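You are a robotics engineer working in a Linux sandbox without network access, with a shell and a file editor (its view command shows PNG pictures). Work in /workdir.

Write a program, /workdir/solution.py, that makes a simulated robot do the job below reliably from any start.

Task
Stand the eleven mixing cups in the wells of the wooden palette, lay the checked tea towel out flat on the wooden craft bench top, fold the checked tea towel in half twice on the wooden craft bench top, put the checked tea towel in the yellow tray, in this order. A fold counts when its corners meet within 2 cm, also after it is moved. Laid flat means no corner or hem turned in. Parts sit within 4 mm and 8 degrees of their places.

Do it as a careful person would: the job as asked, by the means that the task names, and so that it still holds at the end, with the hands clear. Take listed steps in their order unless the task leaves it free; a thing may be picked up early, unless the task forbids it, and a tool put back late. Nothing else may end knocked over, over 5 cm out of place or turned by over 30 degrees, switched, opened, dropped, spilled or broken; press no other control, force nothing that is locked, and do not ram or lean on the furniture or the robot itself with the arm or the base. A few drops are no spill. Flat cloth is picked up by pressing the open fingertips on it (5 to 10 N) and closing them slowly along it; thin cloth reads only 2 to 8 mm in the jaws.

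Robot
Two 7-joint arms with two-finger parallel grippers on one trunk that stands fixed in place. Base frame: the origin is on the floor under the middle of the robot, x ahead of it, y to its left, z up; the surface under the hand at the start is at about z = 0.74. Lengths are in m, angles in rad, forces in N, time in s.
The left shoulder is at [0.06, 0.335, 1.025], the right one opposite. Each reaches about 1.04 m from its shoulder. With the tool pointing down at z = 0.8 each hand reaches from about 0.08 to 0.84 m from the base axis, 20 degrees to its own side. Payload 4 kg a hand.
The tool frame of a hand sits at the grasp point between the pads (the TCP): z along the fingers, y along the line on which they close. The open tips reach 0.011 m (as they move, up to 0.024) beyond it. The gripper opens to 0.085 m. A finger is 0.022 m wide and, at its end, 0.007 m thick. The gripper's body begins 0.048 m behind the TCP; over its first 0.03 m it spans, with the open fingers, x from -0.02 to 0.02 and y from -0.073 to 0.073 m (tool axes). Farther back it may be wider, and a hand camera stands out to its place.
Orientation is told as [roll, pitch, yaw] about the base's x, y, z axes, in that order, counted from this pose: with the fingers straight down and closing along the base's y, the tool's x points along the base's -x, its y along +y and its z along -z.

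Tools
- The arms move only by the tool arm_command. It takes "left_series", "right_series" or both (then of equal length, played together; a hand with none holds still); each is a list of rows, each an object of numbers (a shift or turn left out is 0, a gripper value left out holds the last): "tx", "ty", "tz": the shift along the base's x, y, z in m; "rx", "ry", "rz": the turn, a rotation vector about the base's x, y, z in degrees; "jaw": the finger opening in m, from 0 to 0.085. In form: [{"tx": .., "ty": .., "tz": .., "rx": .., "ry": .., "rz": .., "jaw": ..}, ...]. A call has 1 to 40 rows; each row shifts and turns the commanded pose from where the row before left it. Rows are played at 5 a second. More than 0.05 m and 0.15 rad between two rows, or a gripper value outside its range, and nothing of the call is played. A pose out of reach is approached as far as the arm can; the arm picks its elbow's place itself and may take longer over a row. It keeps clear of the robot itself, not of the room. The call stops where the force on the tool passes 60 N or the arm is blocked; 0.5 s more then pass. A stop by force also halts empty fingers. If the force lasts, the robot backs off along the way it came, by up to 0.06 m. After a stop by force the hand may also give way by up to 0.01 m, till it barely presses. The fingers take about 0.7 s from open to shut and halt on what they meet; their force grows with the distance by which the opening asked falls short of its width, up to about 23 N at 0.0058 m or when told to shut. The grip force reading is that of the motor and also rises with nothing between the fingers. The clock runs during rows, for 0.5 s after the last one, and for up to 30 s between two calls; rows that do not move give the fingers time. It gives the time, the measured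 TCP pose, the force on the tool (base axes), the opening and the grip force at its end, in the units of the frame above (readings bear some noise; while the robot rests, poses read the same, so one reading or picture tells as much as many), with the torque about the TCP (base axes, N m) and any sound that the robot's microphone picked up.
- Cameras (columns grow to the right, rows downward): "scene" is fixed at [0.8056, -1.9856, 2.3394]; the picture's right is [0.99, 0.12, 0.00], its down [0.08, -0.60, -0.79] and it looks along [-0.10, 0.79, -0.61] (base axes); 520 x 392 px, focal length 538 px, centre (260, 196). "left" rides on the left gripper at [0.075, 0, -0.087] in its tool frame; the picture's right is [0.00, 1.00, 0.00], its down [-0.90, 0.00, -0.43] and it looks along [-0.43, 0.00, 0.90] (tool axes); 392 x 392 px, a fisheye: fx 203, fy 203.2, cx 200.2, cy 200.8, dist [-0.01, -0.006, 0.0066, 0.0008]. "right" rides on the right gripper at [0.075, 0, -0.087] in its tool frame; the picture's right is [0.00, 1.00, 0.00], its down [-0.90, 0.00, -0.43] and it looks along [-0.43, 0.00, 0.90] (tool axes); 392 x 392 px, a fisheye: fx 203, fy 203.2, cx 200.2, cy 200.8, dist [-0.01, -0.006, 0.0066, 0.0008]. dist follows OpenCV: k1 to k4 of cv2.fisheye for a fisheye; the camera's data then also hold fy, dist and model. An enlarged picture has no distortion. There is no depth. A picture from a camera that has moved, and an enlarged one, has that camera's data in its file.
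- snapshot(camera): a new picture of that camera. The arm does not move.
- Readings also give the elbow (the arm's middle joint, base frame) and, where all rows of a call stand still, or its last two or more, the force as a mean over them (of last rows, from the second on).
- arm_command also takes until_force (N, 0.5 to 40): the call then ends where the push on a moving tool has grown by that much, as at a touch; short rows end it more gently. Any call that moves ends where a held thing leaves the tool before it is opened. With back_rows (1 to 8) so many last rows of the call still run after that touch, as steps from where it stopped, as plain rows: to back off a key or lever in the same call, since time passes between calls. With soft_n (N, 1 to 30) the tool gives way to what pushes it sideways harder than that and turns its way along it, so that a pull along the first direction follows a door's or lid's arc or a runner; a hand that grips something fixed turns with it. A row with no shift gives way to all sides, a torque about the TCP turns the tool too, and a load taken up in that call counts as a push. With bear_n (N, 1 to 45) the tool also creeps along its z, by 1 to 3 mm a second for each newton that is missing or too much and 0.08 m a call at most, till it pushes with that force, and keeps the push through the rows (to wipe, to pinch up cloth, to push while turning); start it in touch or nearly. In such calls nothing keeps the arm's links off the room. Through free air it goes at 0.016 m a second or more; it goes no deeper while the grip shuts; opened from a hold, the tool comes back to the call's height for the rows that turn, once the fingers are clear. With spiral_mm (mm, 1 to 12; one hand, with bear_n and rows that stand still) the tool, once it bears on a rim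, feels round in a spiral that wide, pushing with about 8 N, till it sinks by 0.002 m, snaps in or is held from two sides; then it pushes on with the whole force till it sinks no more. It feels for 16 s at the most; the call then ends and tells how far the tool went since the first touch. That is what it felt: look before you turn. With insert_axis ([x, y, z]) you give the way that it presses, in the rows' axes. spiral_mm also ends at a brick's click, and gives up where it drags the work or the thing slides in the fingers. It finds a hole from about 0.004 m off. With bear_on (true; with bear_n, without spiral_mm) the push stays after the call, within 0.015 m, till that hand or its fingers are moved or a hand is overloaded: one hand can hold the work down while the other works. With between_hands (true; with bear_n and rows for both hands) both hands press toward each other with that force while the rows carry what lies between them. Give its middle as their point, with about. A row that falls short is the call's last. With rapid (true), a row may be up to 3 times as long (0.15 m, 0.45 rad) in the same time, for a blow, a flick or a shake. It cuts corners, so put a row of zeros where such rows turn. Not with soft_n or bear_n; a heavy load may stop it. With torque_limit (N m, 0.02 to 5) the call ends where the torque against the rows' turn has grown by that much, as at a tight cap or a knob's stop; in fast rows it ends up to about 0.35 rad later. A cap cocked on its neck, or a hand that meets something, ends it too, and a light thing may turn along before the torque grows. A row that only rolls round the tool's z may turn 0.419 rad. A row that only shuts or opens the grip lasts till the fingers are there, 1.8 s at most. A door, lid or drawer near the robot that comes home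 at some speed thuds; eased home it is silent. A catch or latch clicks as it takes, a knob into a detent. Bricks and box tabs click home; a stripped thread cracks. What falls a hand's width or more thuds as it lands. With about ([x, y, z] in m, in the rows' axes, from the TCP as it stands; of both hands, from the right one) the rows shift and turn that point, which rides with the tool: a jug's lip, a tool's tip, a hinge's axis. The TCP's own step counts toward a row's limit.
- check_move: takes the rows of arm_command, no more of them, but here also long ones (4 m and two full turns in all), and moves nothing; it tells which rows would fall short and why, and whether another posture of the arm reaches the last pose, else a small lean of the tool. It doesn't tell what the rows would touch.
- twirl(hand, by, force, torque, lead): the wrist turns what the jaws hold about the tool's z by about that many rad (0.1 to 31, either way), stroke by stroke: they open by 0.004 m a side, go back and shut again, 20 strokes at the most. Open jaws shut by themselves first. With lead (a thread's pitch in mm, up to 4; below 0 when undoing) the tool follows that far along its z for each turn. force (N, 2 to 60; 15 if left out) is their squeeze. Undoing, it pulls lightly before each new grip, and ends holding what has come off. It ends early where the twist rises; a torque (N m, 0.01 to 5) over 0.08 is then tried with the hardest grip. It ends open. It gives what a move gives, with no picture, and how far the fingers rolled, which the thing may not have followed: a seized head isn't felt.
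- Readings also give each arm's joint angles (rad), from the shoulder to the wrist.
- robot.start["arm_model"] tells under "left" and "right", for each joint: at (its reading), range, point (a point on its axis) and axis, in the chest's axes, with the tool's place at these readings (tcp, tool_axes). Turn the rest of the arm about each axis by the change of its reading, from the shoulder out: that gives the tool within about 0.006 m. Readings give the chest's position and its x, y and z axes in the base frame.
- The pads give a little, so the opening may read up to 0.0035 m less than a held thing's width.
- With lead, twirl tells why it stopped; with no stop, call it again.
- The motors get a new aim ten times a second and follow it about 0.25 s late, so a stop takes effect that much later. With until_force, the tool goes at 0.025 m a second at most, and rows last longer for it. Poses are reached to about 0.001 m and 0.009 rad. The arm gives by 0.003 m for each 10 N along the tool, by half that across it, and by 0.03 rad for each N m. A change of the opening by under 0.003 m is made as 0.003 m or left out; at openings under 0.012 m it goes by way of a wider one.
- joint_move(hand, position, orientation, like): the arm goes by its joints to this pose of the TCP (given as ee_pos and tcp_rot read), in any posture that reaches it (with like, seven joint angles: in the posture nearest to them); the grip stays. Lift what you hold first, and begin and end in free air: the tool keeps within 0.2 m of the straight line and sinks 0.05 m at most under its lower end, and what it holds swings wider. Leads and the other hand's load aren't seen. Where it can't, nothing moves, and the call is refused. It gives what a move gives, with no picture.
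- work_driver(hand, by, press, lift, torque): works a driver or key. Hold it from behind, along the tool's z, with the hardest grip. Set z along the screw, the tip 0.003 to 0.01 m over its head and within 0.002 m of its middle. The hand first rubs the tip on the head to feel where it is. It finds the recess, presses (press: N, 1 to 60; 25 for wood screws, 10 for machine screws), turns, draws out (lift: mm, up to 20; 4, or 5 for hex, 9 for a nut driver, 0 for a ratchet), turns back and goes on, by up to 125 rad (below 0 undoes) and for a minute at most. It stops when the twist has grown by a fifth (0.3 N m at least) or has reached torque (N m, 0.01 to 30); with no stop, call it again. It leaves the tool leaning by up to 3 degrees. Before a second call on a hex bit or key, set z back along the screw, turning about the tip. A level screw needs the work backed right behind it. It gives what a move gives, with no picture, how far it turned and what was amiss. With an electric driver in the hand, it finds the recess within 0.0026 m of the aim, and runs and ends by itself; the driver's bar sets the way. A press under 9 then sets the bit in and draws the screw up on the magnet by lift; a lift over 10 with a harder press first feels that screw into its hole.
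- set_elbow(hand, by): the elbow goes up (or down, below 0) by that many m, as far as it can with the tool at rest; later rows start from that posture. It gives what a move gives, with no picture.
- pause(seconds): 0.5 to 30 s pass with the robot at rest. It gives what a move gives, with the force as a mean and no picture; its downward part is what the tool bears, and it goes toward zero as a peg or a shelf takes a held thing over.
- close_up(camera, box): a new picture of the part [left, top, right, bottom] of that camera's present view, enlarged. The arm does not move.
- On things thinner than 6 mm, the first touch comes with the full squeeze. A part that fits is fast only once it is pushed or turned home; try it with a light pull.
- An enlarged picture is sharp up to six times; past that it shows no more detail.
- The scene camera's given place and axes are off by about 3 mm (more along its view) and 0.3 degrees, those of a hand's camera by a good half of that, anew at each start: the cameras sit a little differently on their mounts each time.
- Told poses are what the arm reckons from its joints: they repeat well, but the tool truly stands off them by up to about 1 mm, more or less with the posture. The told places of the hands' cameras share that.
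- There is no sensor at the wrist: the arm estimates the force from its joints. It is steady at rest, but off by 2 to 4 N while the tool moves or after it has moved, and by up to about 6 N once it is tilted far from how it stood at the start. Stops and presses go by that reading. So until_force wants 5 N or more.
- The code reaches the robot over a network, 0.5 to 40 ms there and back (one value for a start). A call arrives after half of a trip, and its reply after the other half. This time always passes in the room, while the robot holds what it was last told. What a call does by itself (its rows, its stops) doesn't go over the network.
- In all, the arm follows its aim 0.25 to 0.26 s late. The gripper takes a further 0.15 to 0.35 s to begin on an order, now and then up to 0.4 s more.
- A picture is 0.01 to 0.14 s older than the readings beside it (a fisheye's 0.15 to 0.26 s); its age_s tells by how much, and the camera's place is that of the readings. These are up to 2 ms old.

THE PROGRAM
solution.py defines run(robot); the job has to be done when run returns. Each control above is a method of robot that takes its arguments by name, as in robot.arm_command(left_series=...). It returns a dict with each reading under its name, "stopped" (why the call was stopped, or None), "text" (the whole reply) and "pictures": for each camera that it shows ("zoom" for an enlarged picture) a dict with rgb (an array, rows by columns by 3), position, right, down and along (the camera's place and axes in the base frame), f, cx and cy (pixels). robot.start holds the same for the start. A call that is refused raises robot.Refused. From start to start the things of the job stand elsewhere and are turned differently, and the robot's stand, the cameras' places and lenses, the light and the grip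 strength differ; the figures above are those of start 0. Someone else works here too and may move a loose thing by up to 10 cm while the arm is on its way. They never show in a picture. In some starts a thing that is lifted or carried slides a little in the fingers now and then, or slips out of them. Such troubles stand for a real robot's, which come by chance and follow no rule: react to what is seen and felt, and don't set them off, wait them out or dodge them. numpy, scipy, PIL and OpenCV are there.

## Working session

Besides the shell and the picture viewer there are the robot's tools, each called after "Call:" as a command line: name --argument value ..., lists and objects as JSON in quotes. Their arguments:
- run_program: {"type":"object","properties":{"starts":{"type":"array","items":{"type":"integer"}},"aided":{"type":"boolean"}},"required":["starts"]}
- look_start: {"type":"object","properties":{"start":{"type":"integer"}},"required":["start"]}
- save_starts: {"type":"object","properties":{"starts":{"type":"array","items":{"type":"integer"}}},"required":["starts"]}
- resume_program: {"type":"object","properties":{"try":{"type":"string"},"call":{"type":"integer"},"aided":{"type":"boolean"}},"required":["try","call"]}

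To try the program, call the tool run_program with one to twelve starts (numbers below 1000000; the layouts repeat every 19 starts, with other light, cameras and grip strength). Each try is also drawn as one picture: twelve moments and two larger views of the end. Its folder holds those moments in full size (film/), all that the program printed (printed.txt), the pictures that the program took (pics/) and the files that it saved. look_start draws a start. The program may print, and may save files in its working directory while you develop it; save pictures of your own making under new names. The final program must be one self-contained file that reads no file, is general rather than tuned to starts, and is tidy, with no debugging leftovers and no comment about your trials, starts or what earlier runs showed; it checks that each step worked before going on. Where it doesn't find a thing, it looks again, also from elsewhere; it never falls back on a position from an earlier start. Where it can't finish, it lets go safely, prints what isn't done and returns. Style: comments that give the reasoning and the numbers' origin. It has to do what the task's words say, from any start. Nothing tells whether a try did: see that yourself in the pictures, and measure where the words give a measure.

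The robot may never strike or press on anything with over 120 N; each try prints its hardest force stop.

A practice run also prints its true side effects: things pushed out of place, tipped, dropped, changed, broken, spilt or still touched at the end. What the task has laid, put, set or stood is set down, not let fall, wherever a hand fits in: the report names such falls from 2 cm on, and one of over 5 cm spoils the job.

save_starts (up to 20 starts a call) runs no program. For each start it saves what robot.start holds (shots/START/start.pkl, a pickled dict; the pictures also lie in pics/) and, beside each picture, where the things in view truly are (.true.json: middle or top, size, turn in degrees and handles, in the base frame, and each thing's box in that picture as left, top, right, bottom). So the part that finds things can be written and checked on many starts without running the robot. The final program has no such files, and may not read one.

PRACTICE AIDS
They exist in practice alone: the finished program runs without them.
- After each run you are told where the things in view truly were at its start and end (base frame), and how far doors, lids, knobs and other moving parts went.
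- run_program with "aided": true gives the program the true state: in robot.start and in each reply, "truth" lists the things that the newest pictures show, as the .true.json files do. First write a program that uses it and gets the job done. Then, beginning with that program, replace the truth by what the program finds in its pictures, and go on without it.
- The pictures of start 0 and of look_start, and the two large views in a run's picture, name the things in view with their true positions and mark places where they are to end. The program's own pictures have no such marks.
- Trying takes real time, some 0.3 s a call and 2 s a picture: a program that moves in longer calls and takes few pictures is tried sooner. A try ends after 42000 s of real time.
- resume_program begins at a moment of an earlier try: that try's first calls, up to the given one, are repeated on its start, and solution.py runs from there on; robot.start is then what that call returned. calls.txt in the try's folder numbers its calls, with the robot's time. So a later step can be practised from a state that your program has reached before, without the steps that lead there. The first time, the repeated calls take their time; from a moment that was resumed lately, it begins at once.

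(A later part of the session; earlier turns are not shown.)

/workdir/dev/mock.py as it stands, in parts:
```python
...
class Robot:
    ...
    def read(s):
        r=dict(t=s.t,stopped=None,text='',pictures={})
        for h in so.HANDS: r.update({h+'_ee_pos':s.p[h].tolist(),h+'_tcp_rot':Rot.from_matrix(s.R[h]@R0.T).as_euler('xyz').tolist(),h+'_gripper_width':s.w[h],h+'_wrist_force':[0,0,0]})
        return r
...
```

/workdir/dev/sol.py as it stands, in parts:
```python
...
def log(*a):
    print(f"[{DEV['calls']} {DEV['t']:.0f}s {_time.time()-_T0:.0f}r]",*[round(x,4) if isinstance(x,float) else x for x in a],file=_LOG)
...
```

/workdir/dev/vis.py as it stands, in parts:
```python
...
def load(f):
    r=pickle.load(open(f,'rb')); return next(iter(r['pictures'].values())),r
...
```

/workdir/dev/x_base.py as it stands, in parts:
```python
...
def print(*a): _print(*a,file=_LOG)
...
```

View /workdir/runs/016_start452/film.png

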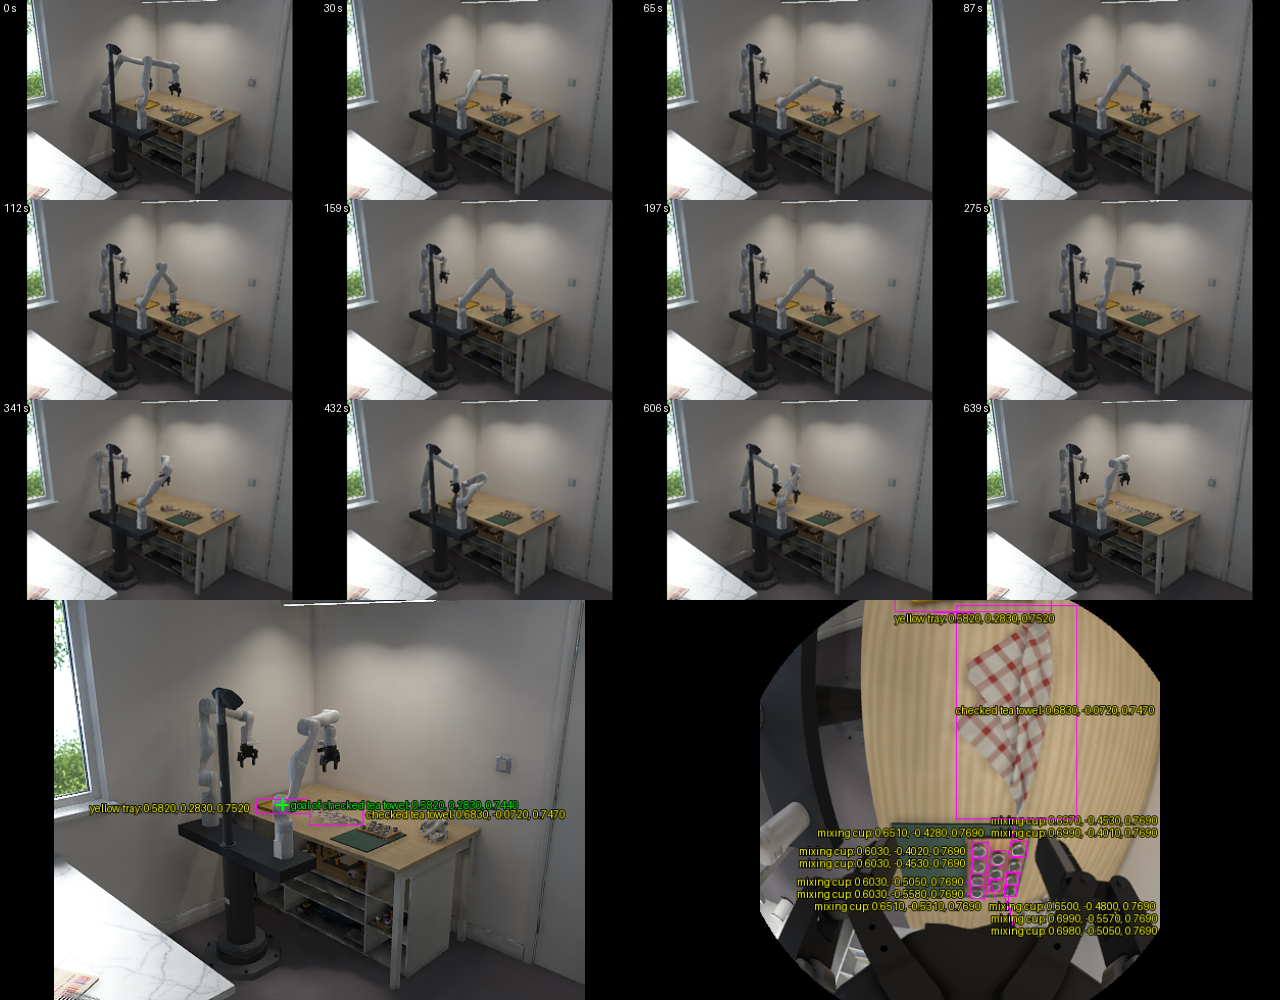

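```bash
cd /workdir && cat dev/flow.py; ls runs/016_start392/ | grep -v pkl | tail -20; python3 - <<'E'
import json,glob
f=glob.glob('shots/0/pics/*scene*.true.json')[0]
for t in json.load(open(f)):
    if 'bench' in t['name']: print(t)
E
sed -n '/FLAT/,/JOB END/p' runs/016_start392/log.txt | cut -c1-260 | head -60
```

```text
# flow montage: python3 dev/flow.py scale files... (keeps metric scale; a '/' argument starts a new row)
import sys,cv2,numpy as np,os
def flow(items,out='/workdir/view/m.jpg',W=1900):
    rows=[[]]
    for it in items:
        if it is None: rows.append([]); continue
        if sum(i.shape[1]+2 for i in rows[-1])+it.shape[1]>W: rows.append([])
        rows[-1].append(it)
    rows=[r for r in rows if r]; M=np.zeros((sum(max(i.shape[0] for i in r)+2 for r in rows),max(sum(i.shape[1]+2 for i in r) for r in rows),3),np.uint8); y=0
    for r in rows:
        x=0
        for i in r: M[y:y+i.shape[0],x:x+i.shape[1]]=i; x+=i.shape[1]+2
        y+=max(i.shape[0] for i in r)+2
    cv2.imwrite(out,M,[cv2.IMWRITE_JPEG_QUALITY,90]); print(M.shape)
if __name__=='__main__':
    k=float(sys.argv[1]); items=[]
    for f in sys.argv[2:]:
        if f=='/': items.append(None); continue
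        i=cv2.imread(f)
        if i is None: continue
        i=cv2.resize(i,None,fx=k,fy=k,interpolation=cv2.INTER_AREA); s=f.split('start')[-1].split('/')[0]+':'+os.path.basename(f)[:-4].split('_')[-1]
        for c,t in(((0,0,0),3),((0,255,0),1)): cv2.putText(i,s,(2,12),0,0.45,c,t)
        items.append(i)
    flow(items)
film.png
log.txt
pics
printed.txt
solution.py
v049_towel_258.jpg
v050_towel_273.jpg
v051_towel_291.jpg
v052_towel_307.jpg
v053_towel_320.jpg
v054_scene_326.jpg
v055_held_327.jpg
v056_towel_337.jpg
v057_scene_343.jpg
v058_held_344.jpg
v059_towel_354.jpg
v060_scene_364.jpg
v061_held_365.jpg
v062_towel_375.jpg
v063_towel_398.jpg
[320 415s 2117r] FLAT
[320 415s 2117r]   middle [-0.0014 -0.0026] 0.0651
[320 415s 2117r]   middle [-0.0008  0.0013] 0.0639
[320 415s 2117r] == fold 1 0.3904
[323 432s 2293r] pinched [('left', array([0.5246, 0.1365]), 0.0048, array([-1.1, -1.7,  8.9]), 0.7652), ('right', array([ 0.5247, -0.1549]), 0.0044, array([-1.1, -0.9, 10.3]), 0.7653)]
[324 434s 2325r]   lifted [0.0021, 0.0021]
[325 438s 2376r]   tips [array([0.3853, 0.1367, 0.9053]), array([ 0.3843, -0.1548,  0.9064])] [0.0021, 0.0021]
[325 438s 2376r]   TRUE carried [[0.363, -0.206, 0.775], [0.36, 0.188, 0.775], [0.37, 0.187, 0.772], [0.37, -0.2, 0.777]] 0.11 0.92
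[328 441s 2438r]   tips [array([0.5763, 0.1364, 0.7527]), array([ 0.575 , -0.1555,  0.7528])] [0.0021, 0.0021]
[328 441s 2438r]   TRUE carried [[0.443, -0.206, 0.741], [0.447, 0.191, 0.749], [0.45, 0.19, 0.741], [0.45, -0.205, 0.741]] 0.5 0.766
[337 447s 2469r] look [([0.445, 0.192], 1, 0.08), ([0.443, -0.207], 2, 0.09), ([0.59, 0.19], 0, 0.09), ([0.59, -0.207], 1, 0.09)] hems [8.0, 8.0, 8.0, 8.0, 3.0, 3.0, 3.0, 3.0]
[337 447s 2469r]   TRUE  [[0.443, -0.206, 0.741], [0.446, 0.191, 0.749], [0.45, 0.19, 0.741], [0.45, -0.205, 0.741]] 0.52 0.756
[337 447s 2469r] RESULT [7. 9.] share 0.513 body [3. 3.] box [ 5. 10.]
[337 447s 2469r]   middle [-0.0035  0.0005] 0.04
[337 447s 2469r] == fold 2 [-0.0012 -0.0045]
[337 447s 2469r]   VARIANT w2 0.06
[340 457s 2564r] pinched [('right', array([ 0.5136, -0.0127]), 0.0107, array([ 2.1, -1.1, 10.7]), 0.7672)]
[341 458s 2580r]   lifted [0.0036]
[342 462s 2648r]   tips [array([ 0.5132, -0.1838,  0.9469])] [0.0036]
[342 462s 2648r]   TRUE carried [[0.444, -0.195, 0.777], [0.462, -0.171, 0.77], [0.468, -0.187, 0.754], [0.463, -0.207, 0.761]] 0.09 0.97
[345 467s 2712r]   tips [array([0.5133, 0.0478, 0.7525])] [0.0036]
[345 467s 2712r]   TRUE carried [[0.437, -0.117, 0.741], [0.469, -0.091, 0.741], [0.466, -0.134, 0.741], [0.462, -0.135, 0.741]] 0.24 0.777
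[354 473s 2747r] look [([0.437, 0.079], 1, 0.19), ([0.573, 0.077], 0, 0.19), ([0.439, -0.111], 2, 0.28), ([0.588, -0.127], 2, 0.28)] hems [3.0, 3.0, 3.5, 4.0]
[354 473s 2747r]   TRUE  [[0.437, -0.116, 0.741], [0.469, -0.09, 0.741], [0.465, -0.133, 0.741], [0.462, -0.134, 0.741]] 0.25 0.777
[354 473s 2747r] RESULT [ 3. 33. 45.] share 0.26 body [-1.  8.] box [ 5. 20.]
[354 473s 2747r] == carry
[354 473s 2747r]   VARIANT size3 (0.055, 0.048)
[354 473s 2747r]   VARIANT lean3 0
[358 485s 2843r] pinched [('left', array([0.5099, 0.0617]), 0.008, array([0.3, 2.7, 7.1]), 0.7664)]
[359 486s 2858r]   lifted [0.0036]
[360 489s 2896r]   tips [array([ 0.5138, -0.0575,  0.9626])] [0.0036]
[360 489s 2896r]   TRUE carried [[0.435, -0.071, 0.809], [0.467, -0.041, 0.807], [0.466, -0.059, 0.777], [0.466, -0.076, 0.782]] 0.06 0.992
[361 494s 2965r]   tips [array([0.4078, 0.357 , 0.9636])] [0.0036]
[361 494s 2965r]   TRUE carried [[0.36, 0.419, 0.81], [0.412, 0.409, 0.809], [0.394, 0.403, 0.777], [0.375, 0.393, 0.782]] 0.07 0.993
[363 495s 2989r] follow tray [-0.0016 -0.0037  0.0578]
[366 500s 3072r]   tips [array([0.6004, 0.4615, 0.7572])] [0.004]
[366 500s 3072r]   TRUE carried [[0.428, 0.475, 0.745], [0.464, 0.447, 0.745], [0.421, 0.426, 0.745], [0.42, 0.432, 0.745]] 0.24 0.795
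[375 505s 3114r] look [([0.475, 0.322], 2, 0.18), ([0.612, 0.54], 1, 0.2), ([0.653, 0.421], 0, 0.23), ([0.433, 0.47], 2, 0.23)] hems [3.0, 4.0, 4.2]
[375 505s 3114r]   TRUE  [[0.428, 0.475, 0.745], [0.464, 0.447, 0.745], [0.421, 0.425, 0.745], [0.419, 0.432, 0.745]] 0.26 0.776
[375 505s 3114r] in tray by -0.0071
[375 505s 3114r] RESULT [ 7. 46. 50.] share 0.262 body [-1.  9.] box [10. 25.]
[379 510s 3127r] yellow tray Rectangle(centre=array([0.5306, 0.424 ]), angle=28.86716079711914, size=(0.26723583984375, 0.21701545715332032))
[382 513s 3135r] follow tray [-0.0015 -0.0003  0.0426]
[391 525s 3199r] yellow tray Rectangle(centre=array([0.5323, 0.2873]), angle=29.05460548400879, size=(0.26676370239257813, 0.21722810363769532))
[398 528s 3214r] look [([0.477, 0.185], 2, 0.18), ([0.614, 0.404], 1, 0.18), ([0.655, 0.283], 0, 0.23), ([0.435, 0.334], 2, 0.23)] hems [3.0, 4.0, 4.2]
[398 528s 3214r]   TRUE  [[0.43, 0.338, 0.745], [0.466, 0.31, 0.745], [0.423, 0.289, 0.745], [0.421, 0.295, 0.745]] 0.26 0.776
[398 528s 3214r] in tray by -0.0063
[398 528s 3214r] RESULT [ 6. 46. 49.] share 0.263 body [-1. 10.] box [10. 25.]
[402 534s 3228r] green board Rectangle(centre=array([ 0.5107, -0.3787]), angle=0.0, size=(0.34349993896484377, 0.2639999694824219))
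[406 537s 3240r]     fit [ 0.557 -0.298] Cup(centre=array([ 0.5523, -0.3005,  0.7669]), tilt=1.8504372048430002, towards=33.87760285067612) 1.3
[407 537s 3242r]     fit [ 0.557 -0.462] Cup(centre=array([ 0.5525, -0.4574,  0.7685]), tilt=2.248613452732396, towards=-31.642143312050088) 1.43
[408 537s 3243r]     fit [ 0.557 -0.407] Cup(centre=array([ 0.5528, -0.4056,  0.7654]), tilt=2.6377260858295637, towards=-162.60232401406046) 1.32
[409 537s 3245r]     fit [ 0.557 -0.352] Cup(centre=array([ 0.552 , -0.3526,  0.767 ]), tilt=2.5204928770014288, towards=-1.9983735413970856) 1.26
[410 537s 3247r]     fit [ 0.608 -0.434] Cup(centre=array([ 0.6009, -0.4311,  0.7676]), tilt=1.4919802654747654, towards=19.82489705461084) 1.43
[411 537s 3249r]     fit [ 0.608 -0.381] Cup(centre=array([ 0.6015, -0.3789,  0.7666]), tilt=1.885593566687616, towards=-34.43328469354114) 1.47
[412 537s 3251r]     fit [ 0.608 -0.324] Cup(centre=array([ 0.6001, -0.3265,  0.768 ]), tilt=1.515747897250482, towards=41.85648457076162) 1.45
[413 537s 3252r]     fit [ 0.657 -0.298] Cup(centre=array([ 0.6496, -0.2993,  0.7649]), tilt=0.705263112369923, towards=90.28700084322286) 1.44
[414 537s 3254r]     fit [ 0.657 -0.352] Cup(centre=array([ 0.6495, -0.3525,  0.7656]), tilt=0.5953226956245645, towards=45.01924204668722) 1.45
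[415 537s 3256r]     fit [ 0.659 -0.462] Cup(centre=array([ 0.6497, -0.4571,  0.7665]), tilt=1.3314742331820597, towards=13.054024413199205) 1.43
[416 537s 3258r]     fit [ 0.659 -0.407] Cup(centre=array([ 0.6501, -0.4051,  0.7654]), tilt=0.5924912056122259, towards=13.394806589078627) 1.46Traceback (most recent call last):
  File "<stdin>", line 4, in <module>
TypeError: string indices must be integers, not 'str'
```

```bash
cd /workdir && cat > dev/after_flat.py <<'E'
# files of a run from the FLAT look on: python3 dev/after_flat.py RUN starts...
import sys,re,glob
run=sys.argv[1]; out=[]
for s in sys.argv[2:]:
    d=f'/workdir/runs/{run}_start{s}'
    c=[int(m) for m in re.findall(r'\[(\d+) \S+ \S+\] FLAT',open(d+'/log.txt').read())]
    if not c: continue
    F=[f for f in sorted(glob.glob(d+'/v*.jpg')) if int(f[:-4].split('_')[-1])>=c[0] and 'scene' not in f][:7]
    out+=F+['/']
print(*out)
E
python3 dev/flow.py 0.72 $(python3 dev/after_flat.py 016 392 412 432 472 492)
```

```text
(1463, 1896, 3)
```

View /workdir/view/m.jpg

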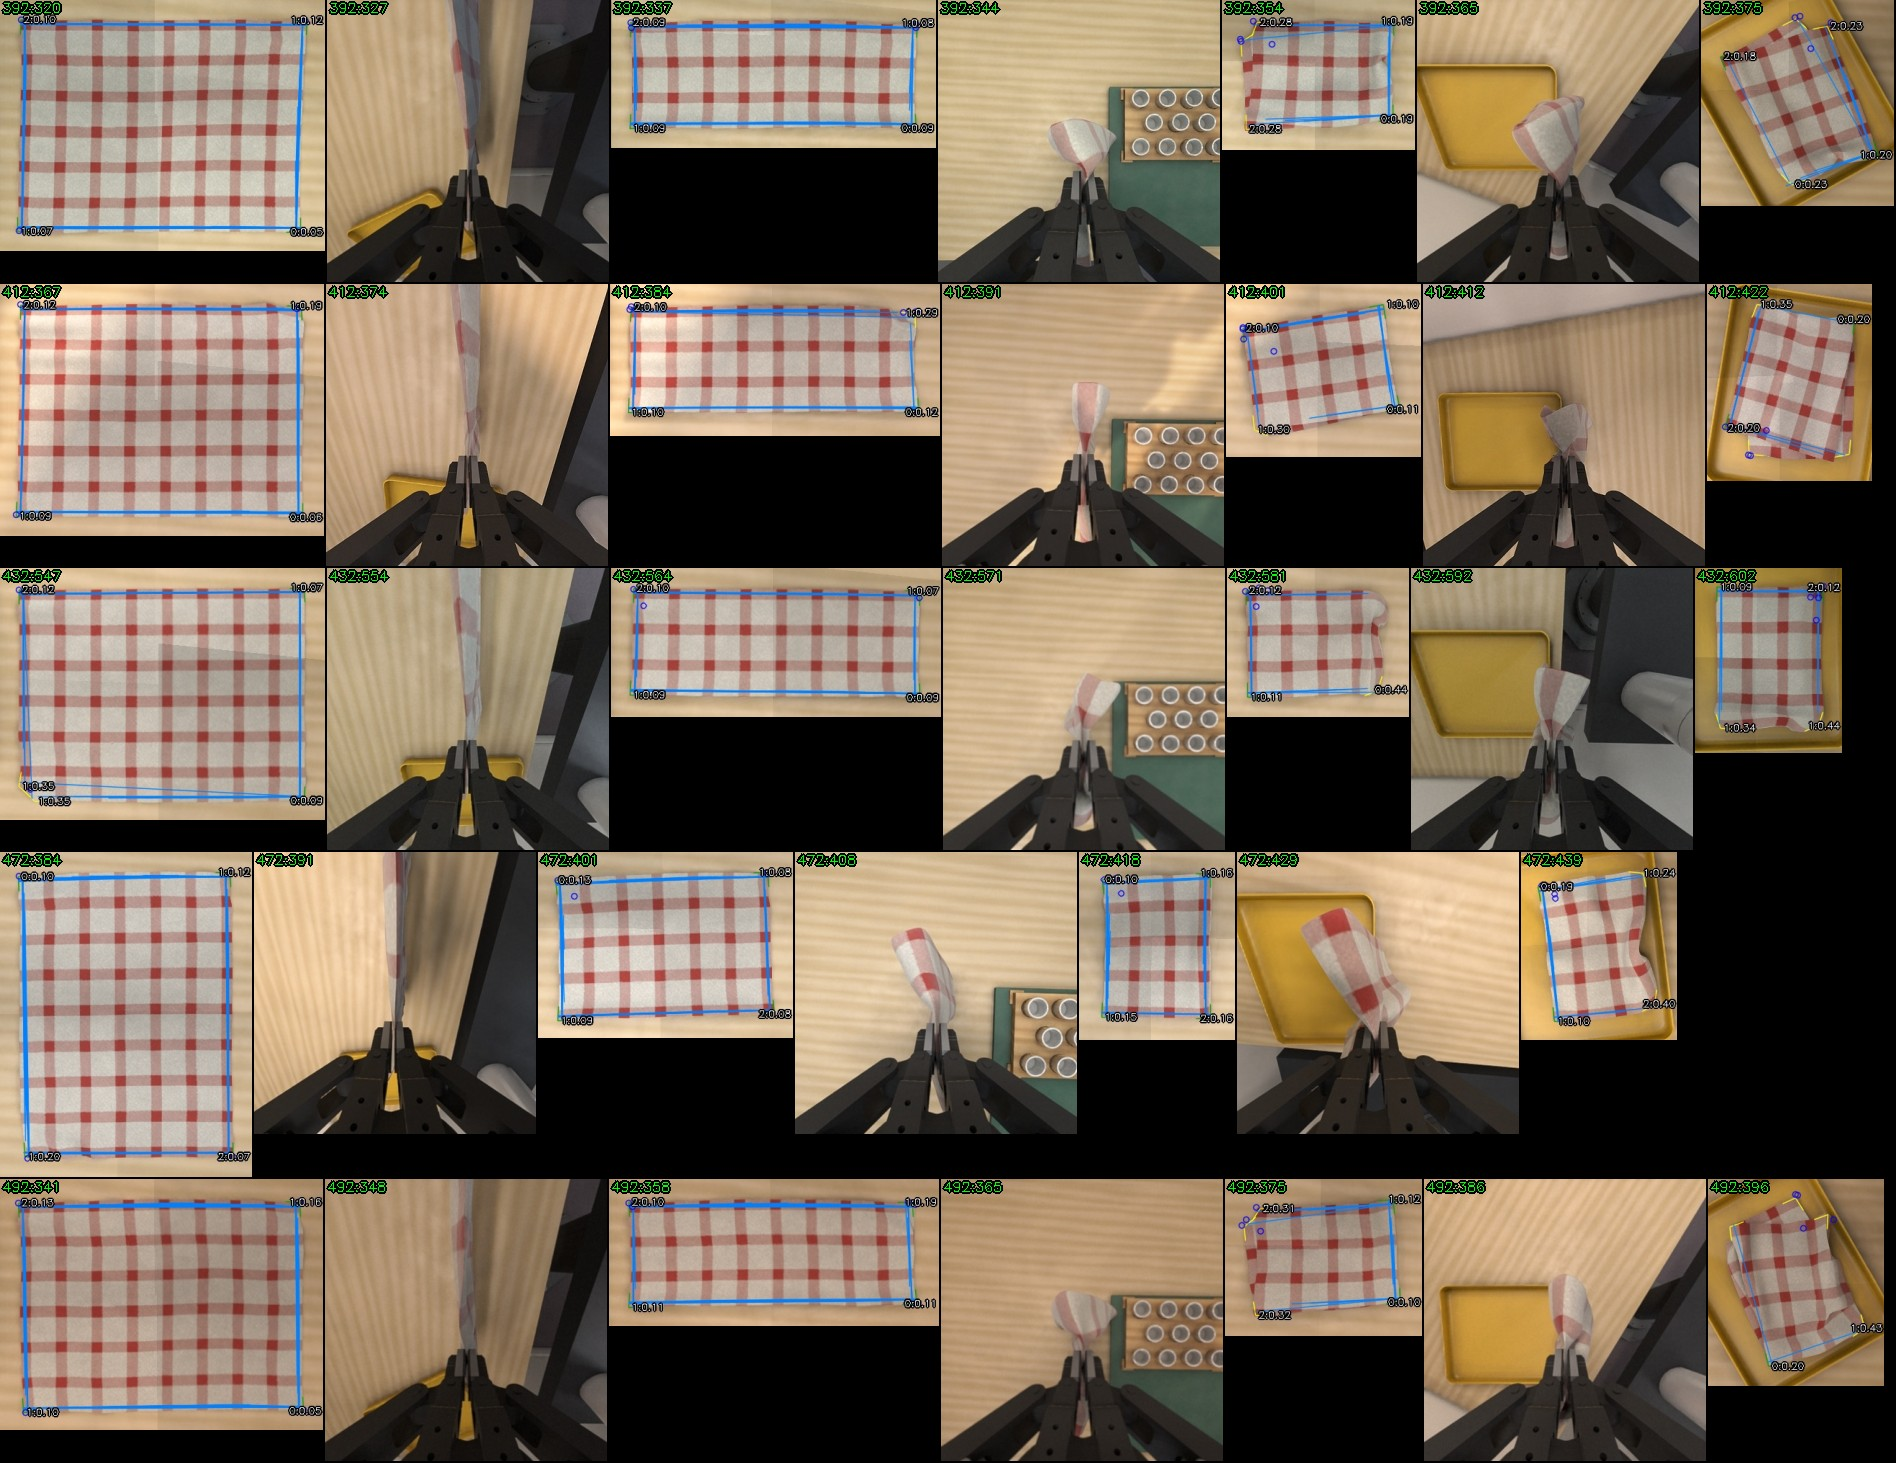

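```bash
cd /workdir && for s in 472 331 412 432 512 311 346; do echo "=== $s"; grep -B3 -m1 "FLAT" runs/016_start$s/log.txt | grep -E "TRUE|sides" | cut -c1-200;  sed -n '/FLAT/,/== carry/p' runs/016_start$s/log.txt | grep -E "TRUE|== |pinched|lifted" | head -12 | sed -e 's/array//g' | cut -c1-170; done
```

```text
=== 472
[384 490s 2740r]   TRUE  [[0.749, 0.086, 0.741], [0.356, 0.082, 0.741], [0.359, -0.212, 0.741], [0.751, -0.2, 0.741]] 1.0 0.753
[384 490s 2740r] sides 1.0198 [0.289  0.2943 0.3896 0.3953] [0.1, 0.2, 0.07, 0.12]
[384 490s 2740r] == fold 1 0.2928
[387 507s 2916r] pinched [('left', ([0.5473, 0.034 ]), 0.0019, ([ 1.6, -2. ,  9.1]), 0.7657), ('right', ([ 0.5497, -0.1614]), 0.0048, ([-0.1,  1.5,  8.8]), 0.7654)]
[388 508s 2939r]   lifted [0.0019, 0.0019]
[389 513s 3001r]   TRUE carried [[0.352, 0.079, 0.77], [0.348, 0.079, 0.777], [0.344, -0.212, 0.773], [0.365, -0.202, 0.772]] 0.08 0.969
[392 517s 3069r]   TRUE carried [[0.418, 0.077, 0.741], [0.42, 0.079, 0.742], [0.429, -0.213, 0.741], [0.451, -0.19, 0.741]] 0.48 0.768
[401 524s 3105r]   TRUE  [[0.418, 0.077, 0.741], [0.42, 0.079, 0.742], [0.429, -0.213, 0.741], [0.451, -0.19, 0.741]] 0.51 0.757
[401 524s 3105r] == fold 2 [-0.0028 -0.0036]
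[404 540s 3274r] pinched [('right', ([ 0.5174, -0.0702]), 0.0056, ([2.2, 0. , 8.9]), 0.7686)]
[405 542s 3295r]   lifted [0.0035]
[406 545s 3343r]   TRUE carried [[0.45, -0.208, 0.762], [0.451, -0.203, 0.766], [0.458, -0.235, 0.766], [0.455, -0.2, 0.779]] 0.09 0.917
[409 548s 3415r]   TRUE carried [[0.426, -0.126, 0.741], [0.424, -0.115, 0.742], [0.427, -0.131, 0.743], [0.446, -0.108, 0.744]] 0.23 0.779
[418 555s 3456r]   TRUE  [[0.425, -0.126, 0.742], [0.424, -0.115, 0.741], [0.426, -0.131, 0.742], [0.445, -0.107, 0.744]] 0.25 0.764
=== 331
[569 694s 4223r]   TRUE  [[0.398, -0.305, 0.741], [0.396, 0.084, 0.741], [0.689, 0.094, 0.741], [0.677, -0.286, 0.759]] 0.99 0.759
[569 694s 4223r] sides 1.0143 [0.2752 0.2931 0.3906 0.3953] [0.11, 0.38, 0.06, 0.16]
[569 694s 4223r] == fold 1 0.3904
[572 710s 4345r] pinched [('left', ([0.5385, 0.0406]), 0.0046, ([0.1, 0.4, 8.5]), 0.765), ('right', ([ 0.5406, -0.2553]), 0.003, ([ 0.3, -1.2,  9.7]), 0.765)]
[573 712s 4362r]   lifted [0.0019, 0.0023]
[574 715s 4394r]   TRUE carried [[0.392, -0.307, 0.773], [0.387, 0.085, 0.773], [0.388, 0.092, 0.772], [0.406, -0.293, 0.778]] 0.1 0.919
[577 719s 4432r]   TRUE carried [[0.459, -0.306, 0.741], [0.459, 0.086, 0.743], [0.463, 0.094, 0.741], [0.493, -0.275, 0.741]] 0.49 0.766
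[586 726s 4467r]   TRUE  [[0.459, -0.305, 0.741], [0.46, 0.087, 0.742], [0.465, 0.094, 0.741], [0.493, -0.275, 0.741]] 0.51 0.756
[586 726s 4467r] == fold 2 [-0.0024 -0.0065]
[589 737s 4533r] pinched [('right', ([ 0.5304, -0.1125]), 0.0099, ([ 2. , -1.3, 11.2]), 0.7673)]
[590 738s 4542r]   lifted [0.003]
[591 742s 4578r]   TRUE carried [[0.451, -0.31, 0.788], [0.5, -0.274, 0.761], [0.497, -0.261, 0.741], [0.479, -0.278, 0.788]] 0.08 0.966
[594 747s 4622r]   TRUE carried [[0.438, -0.206, 0.741], [0.497, -0.22, 0.741], [0.489, -0.249, 0.741], [0.475, -0.205, 0.742]] 0.26 0.8
[603 754s 4652r]   TRUE  [[0.438, -0.207, 0.741], [0.497, -0.22, 0.741], [0.489, -0.249, 0.741], [0.474, -0.206, 0.742]] 0.28 0.799
=== 412
[367 464s 2874r]   TRUE  [[0.385, -0.257, 0.741], [0.391, 0.127, 0.747], [0.679, 0.134, 0.741], [0.677, -0.263, 0.741]] 1.0 0.75
[367 464s 2874r] sides 1.0175 [0.2932 0.2934 0.39   0.3979] [0.12, 0.09, 0.06, 0.19]
[367 464s 2874r] == fold 1 0.3904
[370 480s 2998r] pinched [('left', ([0.5266, 0.085 ]), 0.0032, ([-1.5, -1. ,  8.3]), 0.7654), ('right', ([ 0.5269, -0.209 ]), 0.0045, ([-0.8, -1. , 10.4]), 0.7652)]
[371 481s 3018r]   lifted [0.0019, 0.0019]
[372 485s 3071r]   TRUE carried [[0.372, -0.259, 0.774], [0.381, 0.124, 0.778], [0.385, 0.135, 0.77], [0.373, -0.258, 0.772]] 0.1 0.918
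[375 488s 3124r]   TRUE carried [[0.446, -0.259, 0.742], [0.454, 0.119, 0.743], [0.453, 0.136, 0.741], [0.45, -0.261, 0.741]] 0.48 0.766
[384 494s 3158r]   TRUE  [[0.446, -0.259, 0.742], [0.454, 0.119, 0.743], [0.453, 0.136, 0.741], [0.45, -0.261, 0.741]] 0.51 0.76
[384 494s 3158r] == fold 2 [-0.0046 -0.0057]
[387 506s 3253r] pinched [('right', ([ 0.5177, -0.0672]), 0.0038, ([ 2.3, -0.1,  9.7]), 0.7682)]
[388 506s 3270r]   lifted [0.0038]
[389 511s 3350r]   TRUE carried [[0.469, -0.253, 0.766], [0.488, -0.23, 0.772], [0.486, -0.239, 0.76], [0.473, -0.253, 0.765]] 0.06 0.973
[392 515s 3423r]   TRUE carried [[0.471, -0.18, 0.742], [0.505, -0.137, 0.741], [0.488, -0.178, 0.741], [0.473, -0.179, 0.741]] 0.24 0.791
[401 522s 3479r]   TRUE  [[0.472, -0.18, 0.742], [0.505, -0.137, 0.741], [0.488, -0.179, 0.741], [0.474, -0.18, 0.741]] 0.26 0.76
=== 432
[547 687s 4162r]   TRUE  [[0.387, -0.258, 0.741], [0.385, 0.138, 0.741], [0.679, 0.138, 0.741], [0.664, -0.242, 0.741]] 0.99 0.747
[547 687s 4162r] sides 1.0252 [0.2952 0.2958 0.3744 0.3964] [0.12, 0.35, 0.09, 0.07]
[547 687s 4162r] == fold 1 0.3904
[550 702s 4272r] pinched [('left', ([0.5294, 0.0887]), 0.0043, ([-0.2, -0.6,  8.8]), 0.7654), ('right', ([ 0.5295, -0.2079]), 0.0041, ([-0.9,  0.7,  9.4]), 0.765)]
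[551 703s 4289r]   lifted [0.0019, 0.0019]
[552 707s 4322r]   TRUE carried [[0.372, -0.258, 0.772], [0.377, 0.138, 0.774], [0.381, 0.139, 0.775], [0.375, -0.239, 0.785]] 0.1 0.919
[555 710s 4360r]   TRUE carried [[0.446, -0.257, 0.741], [0.45, 0.14, 0.741], [0.459, 0.14, 0.741], [0.469, -0.242, 0.744]] 0.48 0.766
[564 716s 4390r]   TRUE  [[0.447, -0.257, 0.741], [0.45, 0.14, 0.741], [0.459, 0.14, 0.741], [0.47, -0.243, 0.744]] 0.5 0.756
[564 716s 4390r] == fold 2 [-0.0019 -0.0047]
[567 733s 4518r] pinched [('right', ([ 0.5202, -0.0644]), 0.006, ([ 0. ,  4.2, 10. ]), 0.7673)]
[568 734s 4527r]   lifted [0.006]
[569 738s 4567r]   TRUE carried [[0.446, -0.27, 0.781], [0.453, -0.206, 0.778], [0.456, -0.211, 0.775], [0.47, -0.261, 0.789]] 0.07 0.96
[572 742s 4610r]   TRUE carried [[0.451, -0.173, 0.743], [0.451, -0.141, 0.741], [0.447, -0.154, 0.741], [0.472, -0.158, 0.747]] 0.23 0.775
[581 749s 4633r]   TRUE  [[0.452, -0.173, 0.743], [0.451, -0.142, 0.741], [0.447, -0.154, 0.741], [0.473, -0.158, 0.748]] 0.25 0.773
=== 512
[355 483s 3119r]   TRUE  [[0.384, -0.198, 0.741], [0.385, 0.19, 0.743], [0.677, 0.188, 0.741], [0.675, -0.206, 0.747]] 1.0 0.749
[355 483s 3119r] sides 1.0041 [0.2924 0.2934 0.389  0.3951] [0.1, 0.11, 0.08, 0.1]
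[355 483s 3119r] == fold 1 0.3904
[358 504s 3329r] pinched [('left', ([0.5253, 0.1391]), 0.0056, ([-0.6, -0.5,  8.5]), 0.7655), ('right', ([ 0.5263, -0.1523]), 0.0044, ([ 0.3, -2.6,  9.6]), 0.7653)]
[359 505s 3349r]   lifted [0.002, 0.002]
[360 509s 3387r]   TRUE carried [[0.373, -0.203, 0.772], [0.358, 0.186, 0.773], [0.372, 0.188, 0.774], [0.394, -0.204, 0.776]] 0.11 0.919
[363 513s 3443r]   TRUE carried [[0.449, -0.203, 0.741], [0.449, 0.189, 0.743], [0.457, 0.189, 0.741], [0.461, -0.206, 0.741]] 0.48 0.767
[372 519s 3479r]   TRUE  [[0.448, -0.203, 0.741], [0.448, 0.189, 0.743], [0.456, 0.189, 0.741], [0.461, -0.207, 0.741]] 0.5 0.757
[372 519s 3479r] == fold 2 [-0.0015 -0.0032]
[375 535s 3668r] pinched [('right', ([ 0.5184, -0.0101]), 0.0052, ([ 2.7, -5. , 11.1]), 0.7675)]
[376 537s 3697r]   lifted [0.0032]
[377 541s 3774r]   TRUE carried [[0.466, -0.202, 0.779], [0.464, -0.149, 0.778], [0.479, -0.15, 0.757], [0.485, -0.191, 0.767]] 0.1 0.969
[380 545s 3836r]   TRUE carried [[0.477, -0.122, 0.741], [0.464, -0.083, 0.741], [0.491, -0.127, 0.741], [0.496, -0.122, 0.743]] 0.23 0.79
[389 551s 3874r]   TRUE  [[0.477, -0.124, 0.741], [0.464, -0.083, 0.741], [0.49, -0.127, 0.741], [0.496, -0.122, 0.743]] 0.25 0.779
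=== 311
[468 605s 3055r]   TRUE  [[0.388, -0.254, 0.741], [0.384, 0.14, 0.741], [0.679, 0.142, 0.741], [0.683, -0.252, 0.744]] 1.0 0.747
[468 605s 3055r] sides 1.0231 [0.2935 0.2959 0.3956 0.3976] [0.11, 0.11, 0.1, 0.07]
[468 605s 3055r] == fold 1 0.3904
[471 617s 3157r] pinched [('left', ([0.5279, 0.0892]), 0.002, ([ 1.2, -0.1,  8.6]), 0.7654), ('right', ([ 0.5298, -0.2054]), 0.002, ([1. , 0.9, 9.7]), 0.7657)]
[472 618s 3173r]   lifted [0.002, 0.002]
[473 622s 3230r]   TRUE carried [[0.378, -0.254, 0.772], [0.368, 0.139, 0.774], [0.384, 0.141, 0.772], [0.385, -0.252, 0.771]] 0.11 0.919
[476 626s 3300r]   TRUE carried [[0.448, -0.253, 0.743], [0.446, 0.142, 0.741], [0.453, 0.143, 0.741], [0.453, -0.254, 0.741]] 0.48 0.767
[485 633s 3332r]   TRUE  [[0.448, -0.253, 0.743], [0.446, 0.142, 0.741], [0.453, 0.143, 0.741], [0.453, -0.254, 0.741]] 0.5 0.756
[485 633s 3332r] == fold 2 [-0.0028 -0.0035]
[488 649s 3526r] pinched [('right', ([ 0.5187, -0.0603]), 0.0071, ([0.5, 1.7, 9.5]), 0.7682)]
[489 650s 3540r]   lifted [0.0069]
[490 654s 3609r]   TRUE carried [[0.422, -0.279, 0.803], [0.463, -0.218, 0.771], [0.47, -0.223, 0.763], [0.43, -0.276, 0.797]] 0.07 0.972
[493 658s 3682r]   TRUE carried [[0.42, -0.155, 0.742], [0.453, -0.146, 0.741], [0.46, -0.163, 0.741], [0.421, -0.153, 0.741]] 0.25 0.786
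[502 666s 3724r]   TRUE  [[0.42, -0.155, 0.742], [0.453, -0.146, 0.741], [0.46, -0.163, 0.742], [0.421, -0.153, 0.741]] 0.28 0.773
=== 346
[334 435s 2287r]   TRUE  [[0.401, -0.204, 0.744], [0.398, 0.188, 0.741], [0.691, 0.191, 0.741], [0.695, -0.206, 0.746]] 0.99 0.748
[334 435s 2287r] sides 1.02 [0.2944 0.2963 0.3959 0.398 ] [0.1, 0.07, 0.06, 0.11]
[334 435s 2287r] == fold 1 0.3904
[337 450s 2456r] pinched [('left', ([0.5389, 0.1376]), 0.0047, ([ 0.7, -0.8,  8.1]), 0.7658), ('right', ([ 0.5419, -0.1567]), 0.0047, ([-0.6,  0. ,  9. ]), 0.7653)]
[338 452s 2477r]   lifted [0.0021, 0.0021]
[339 455s 2532r]   TRUE carried [[0.379, -0.207, 0.775], [0.382, 0.186, 0.775], [0.382, 0.185, 0.772], [0.397, -0.208, 0.774]] 0.11 0.918
[342 459s 2589r]   TRUE carried [[0.461, -0.206, 0.743], [0.458, 0.189, 0.741], [0.467, 0.19, 0.741], [0.468, -0.208, 0.741]] 0.49 0.766
[351 465s 2622r]   TRUE  [[0.461, -0.206, 0.743], [0.458, 0.189, 0.741], [0.467, 0.189, 0.741], [0.468, -0.208, 0.741]] 0.51 0.756
[351 465s 2622r] == fold 2 [-0.0018 -0.006 ]
[354 476s 2694r] pinched [('right', ([ 0.5294, -0.0147]), 0.0104, ([-1.4,  0.3, 11.1]), 0.768)]
[355 476s 2707r]   lifted [0.0083]
[356 481s 2762r]   TRUE carried [[0.498, -0.201, 0.77], [0.473, -0.18, 0.761], [0.513, -0.056, 0.741], [0.489, -0.135, 0.741]] 0.13 0.96
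[359 485s 2807r]   TRUE carried [[0.482, -0.112, 0.754], [0.47, -0.084, 0.741], [0.506, -0.023, 0.741], [0.491, -0.125, 0.741]] 0.21 0.795
[368 492s 2844r]   TRUE  [[0.484, -0.117, 0.752], [0.47, -0.084, 0.741], [0.506, -0.023, 0.741], [0.491, -0.125, 0.741]] 0.21 0.795
```

```bash
cd /workdir && python3 dev/flow.py 0.8 $(for s in 472 331 412 392 492 512; do ls runs/016_start$s/v*scene*.jpg | head -3; done)
```

```text
(1580, 1672, 3)
```

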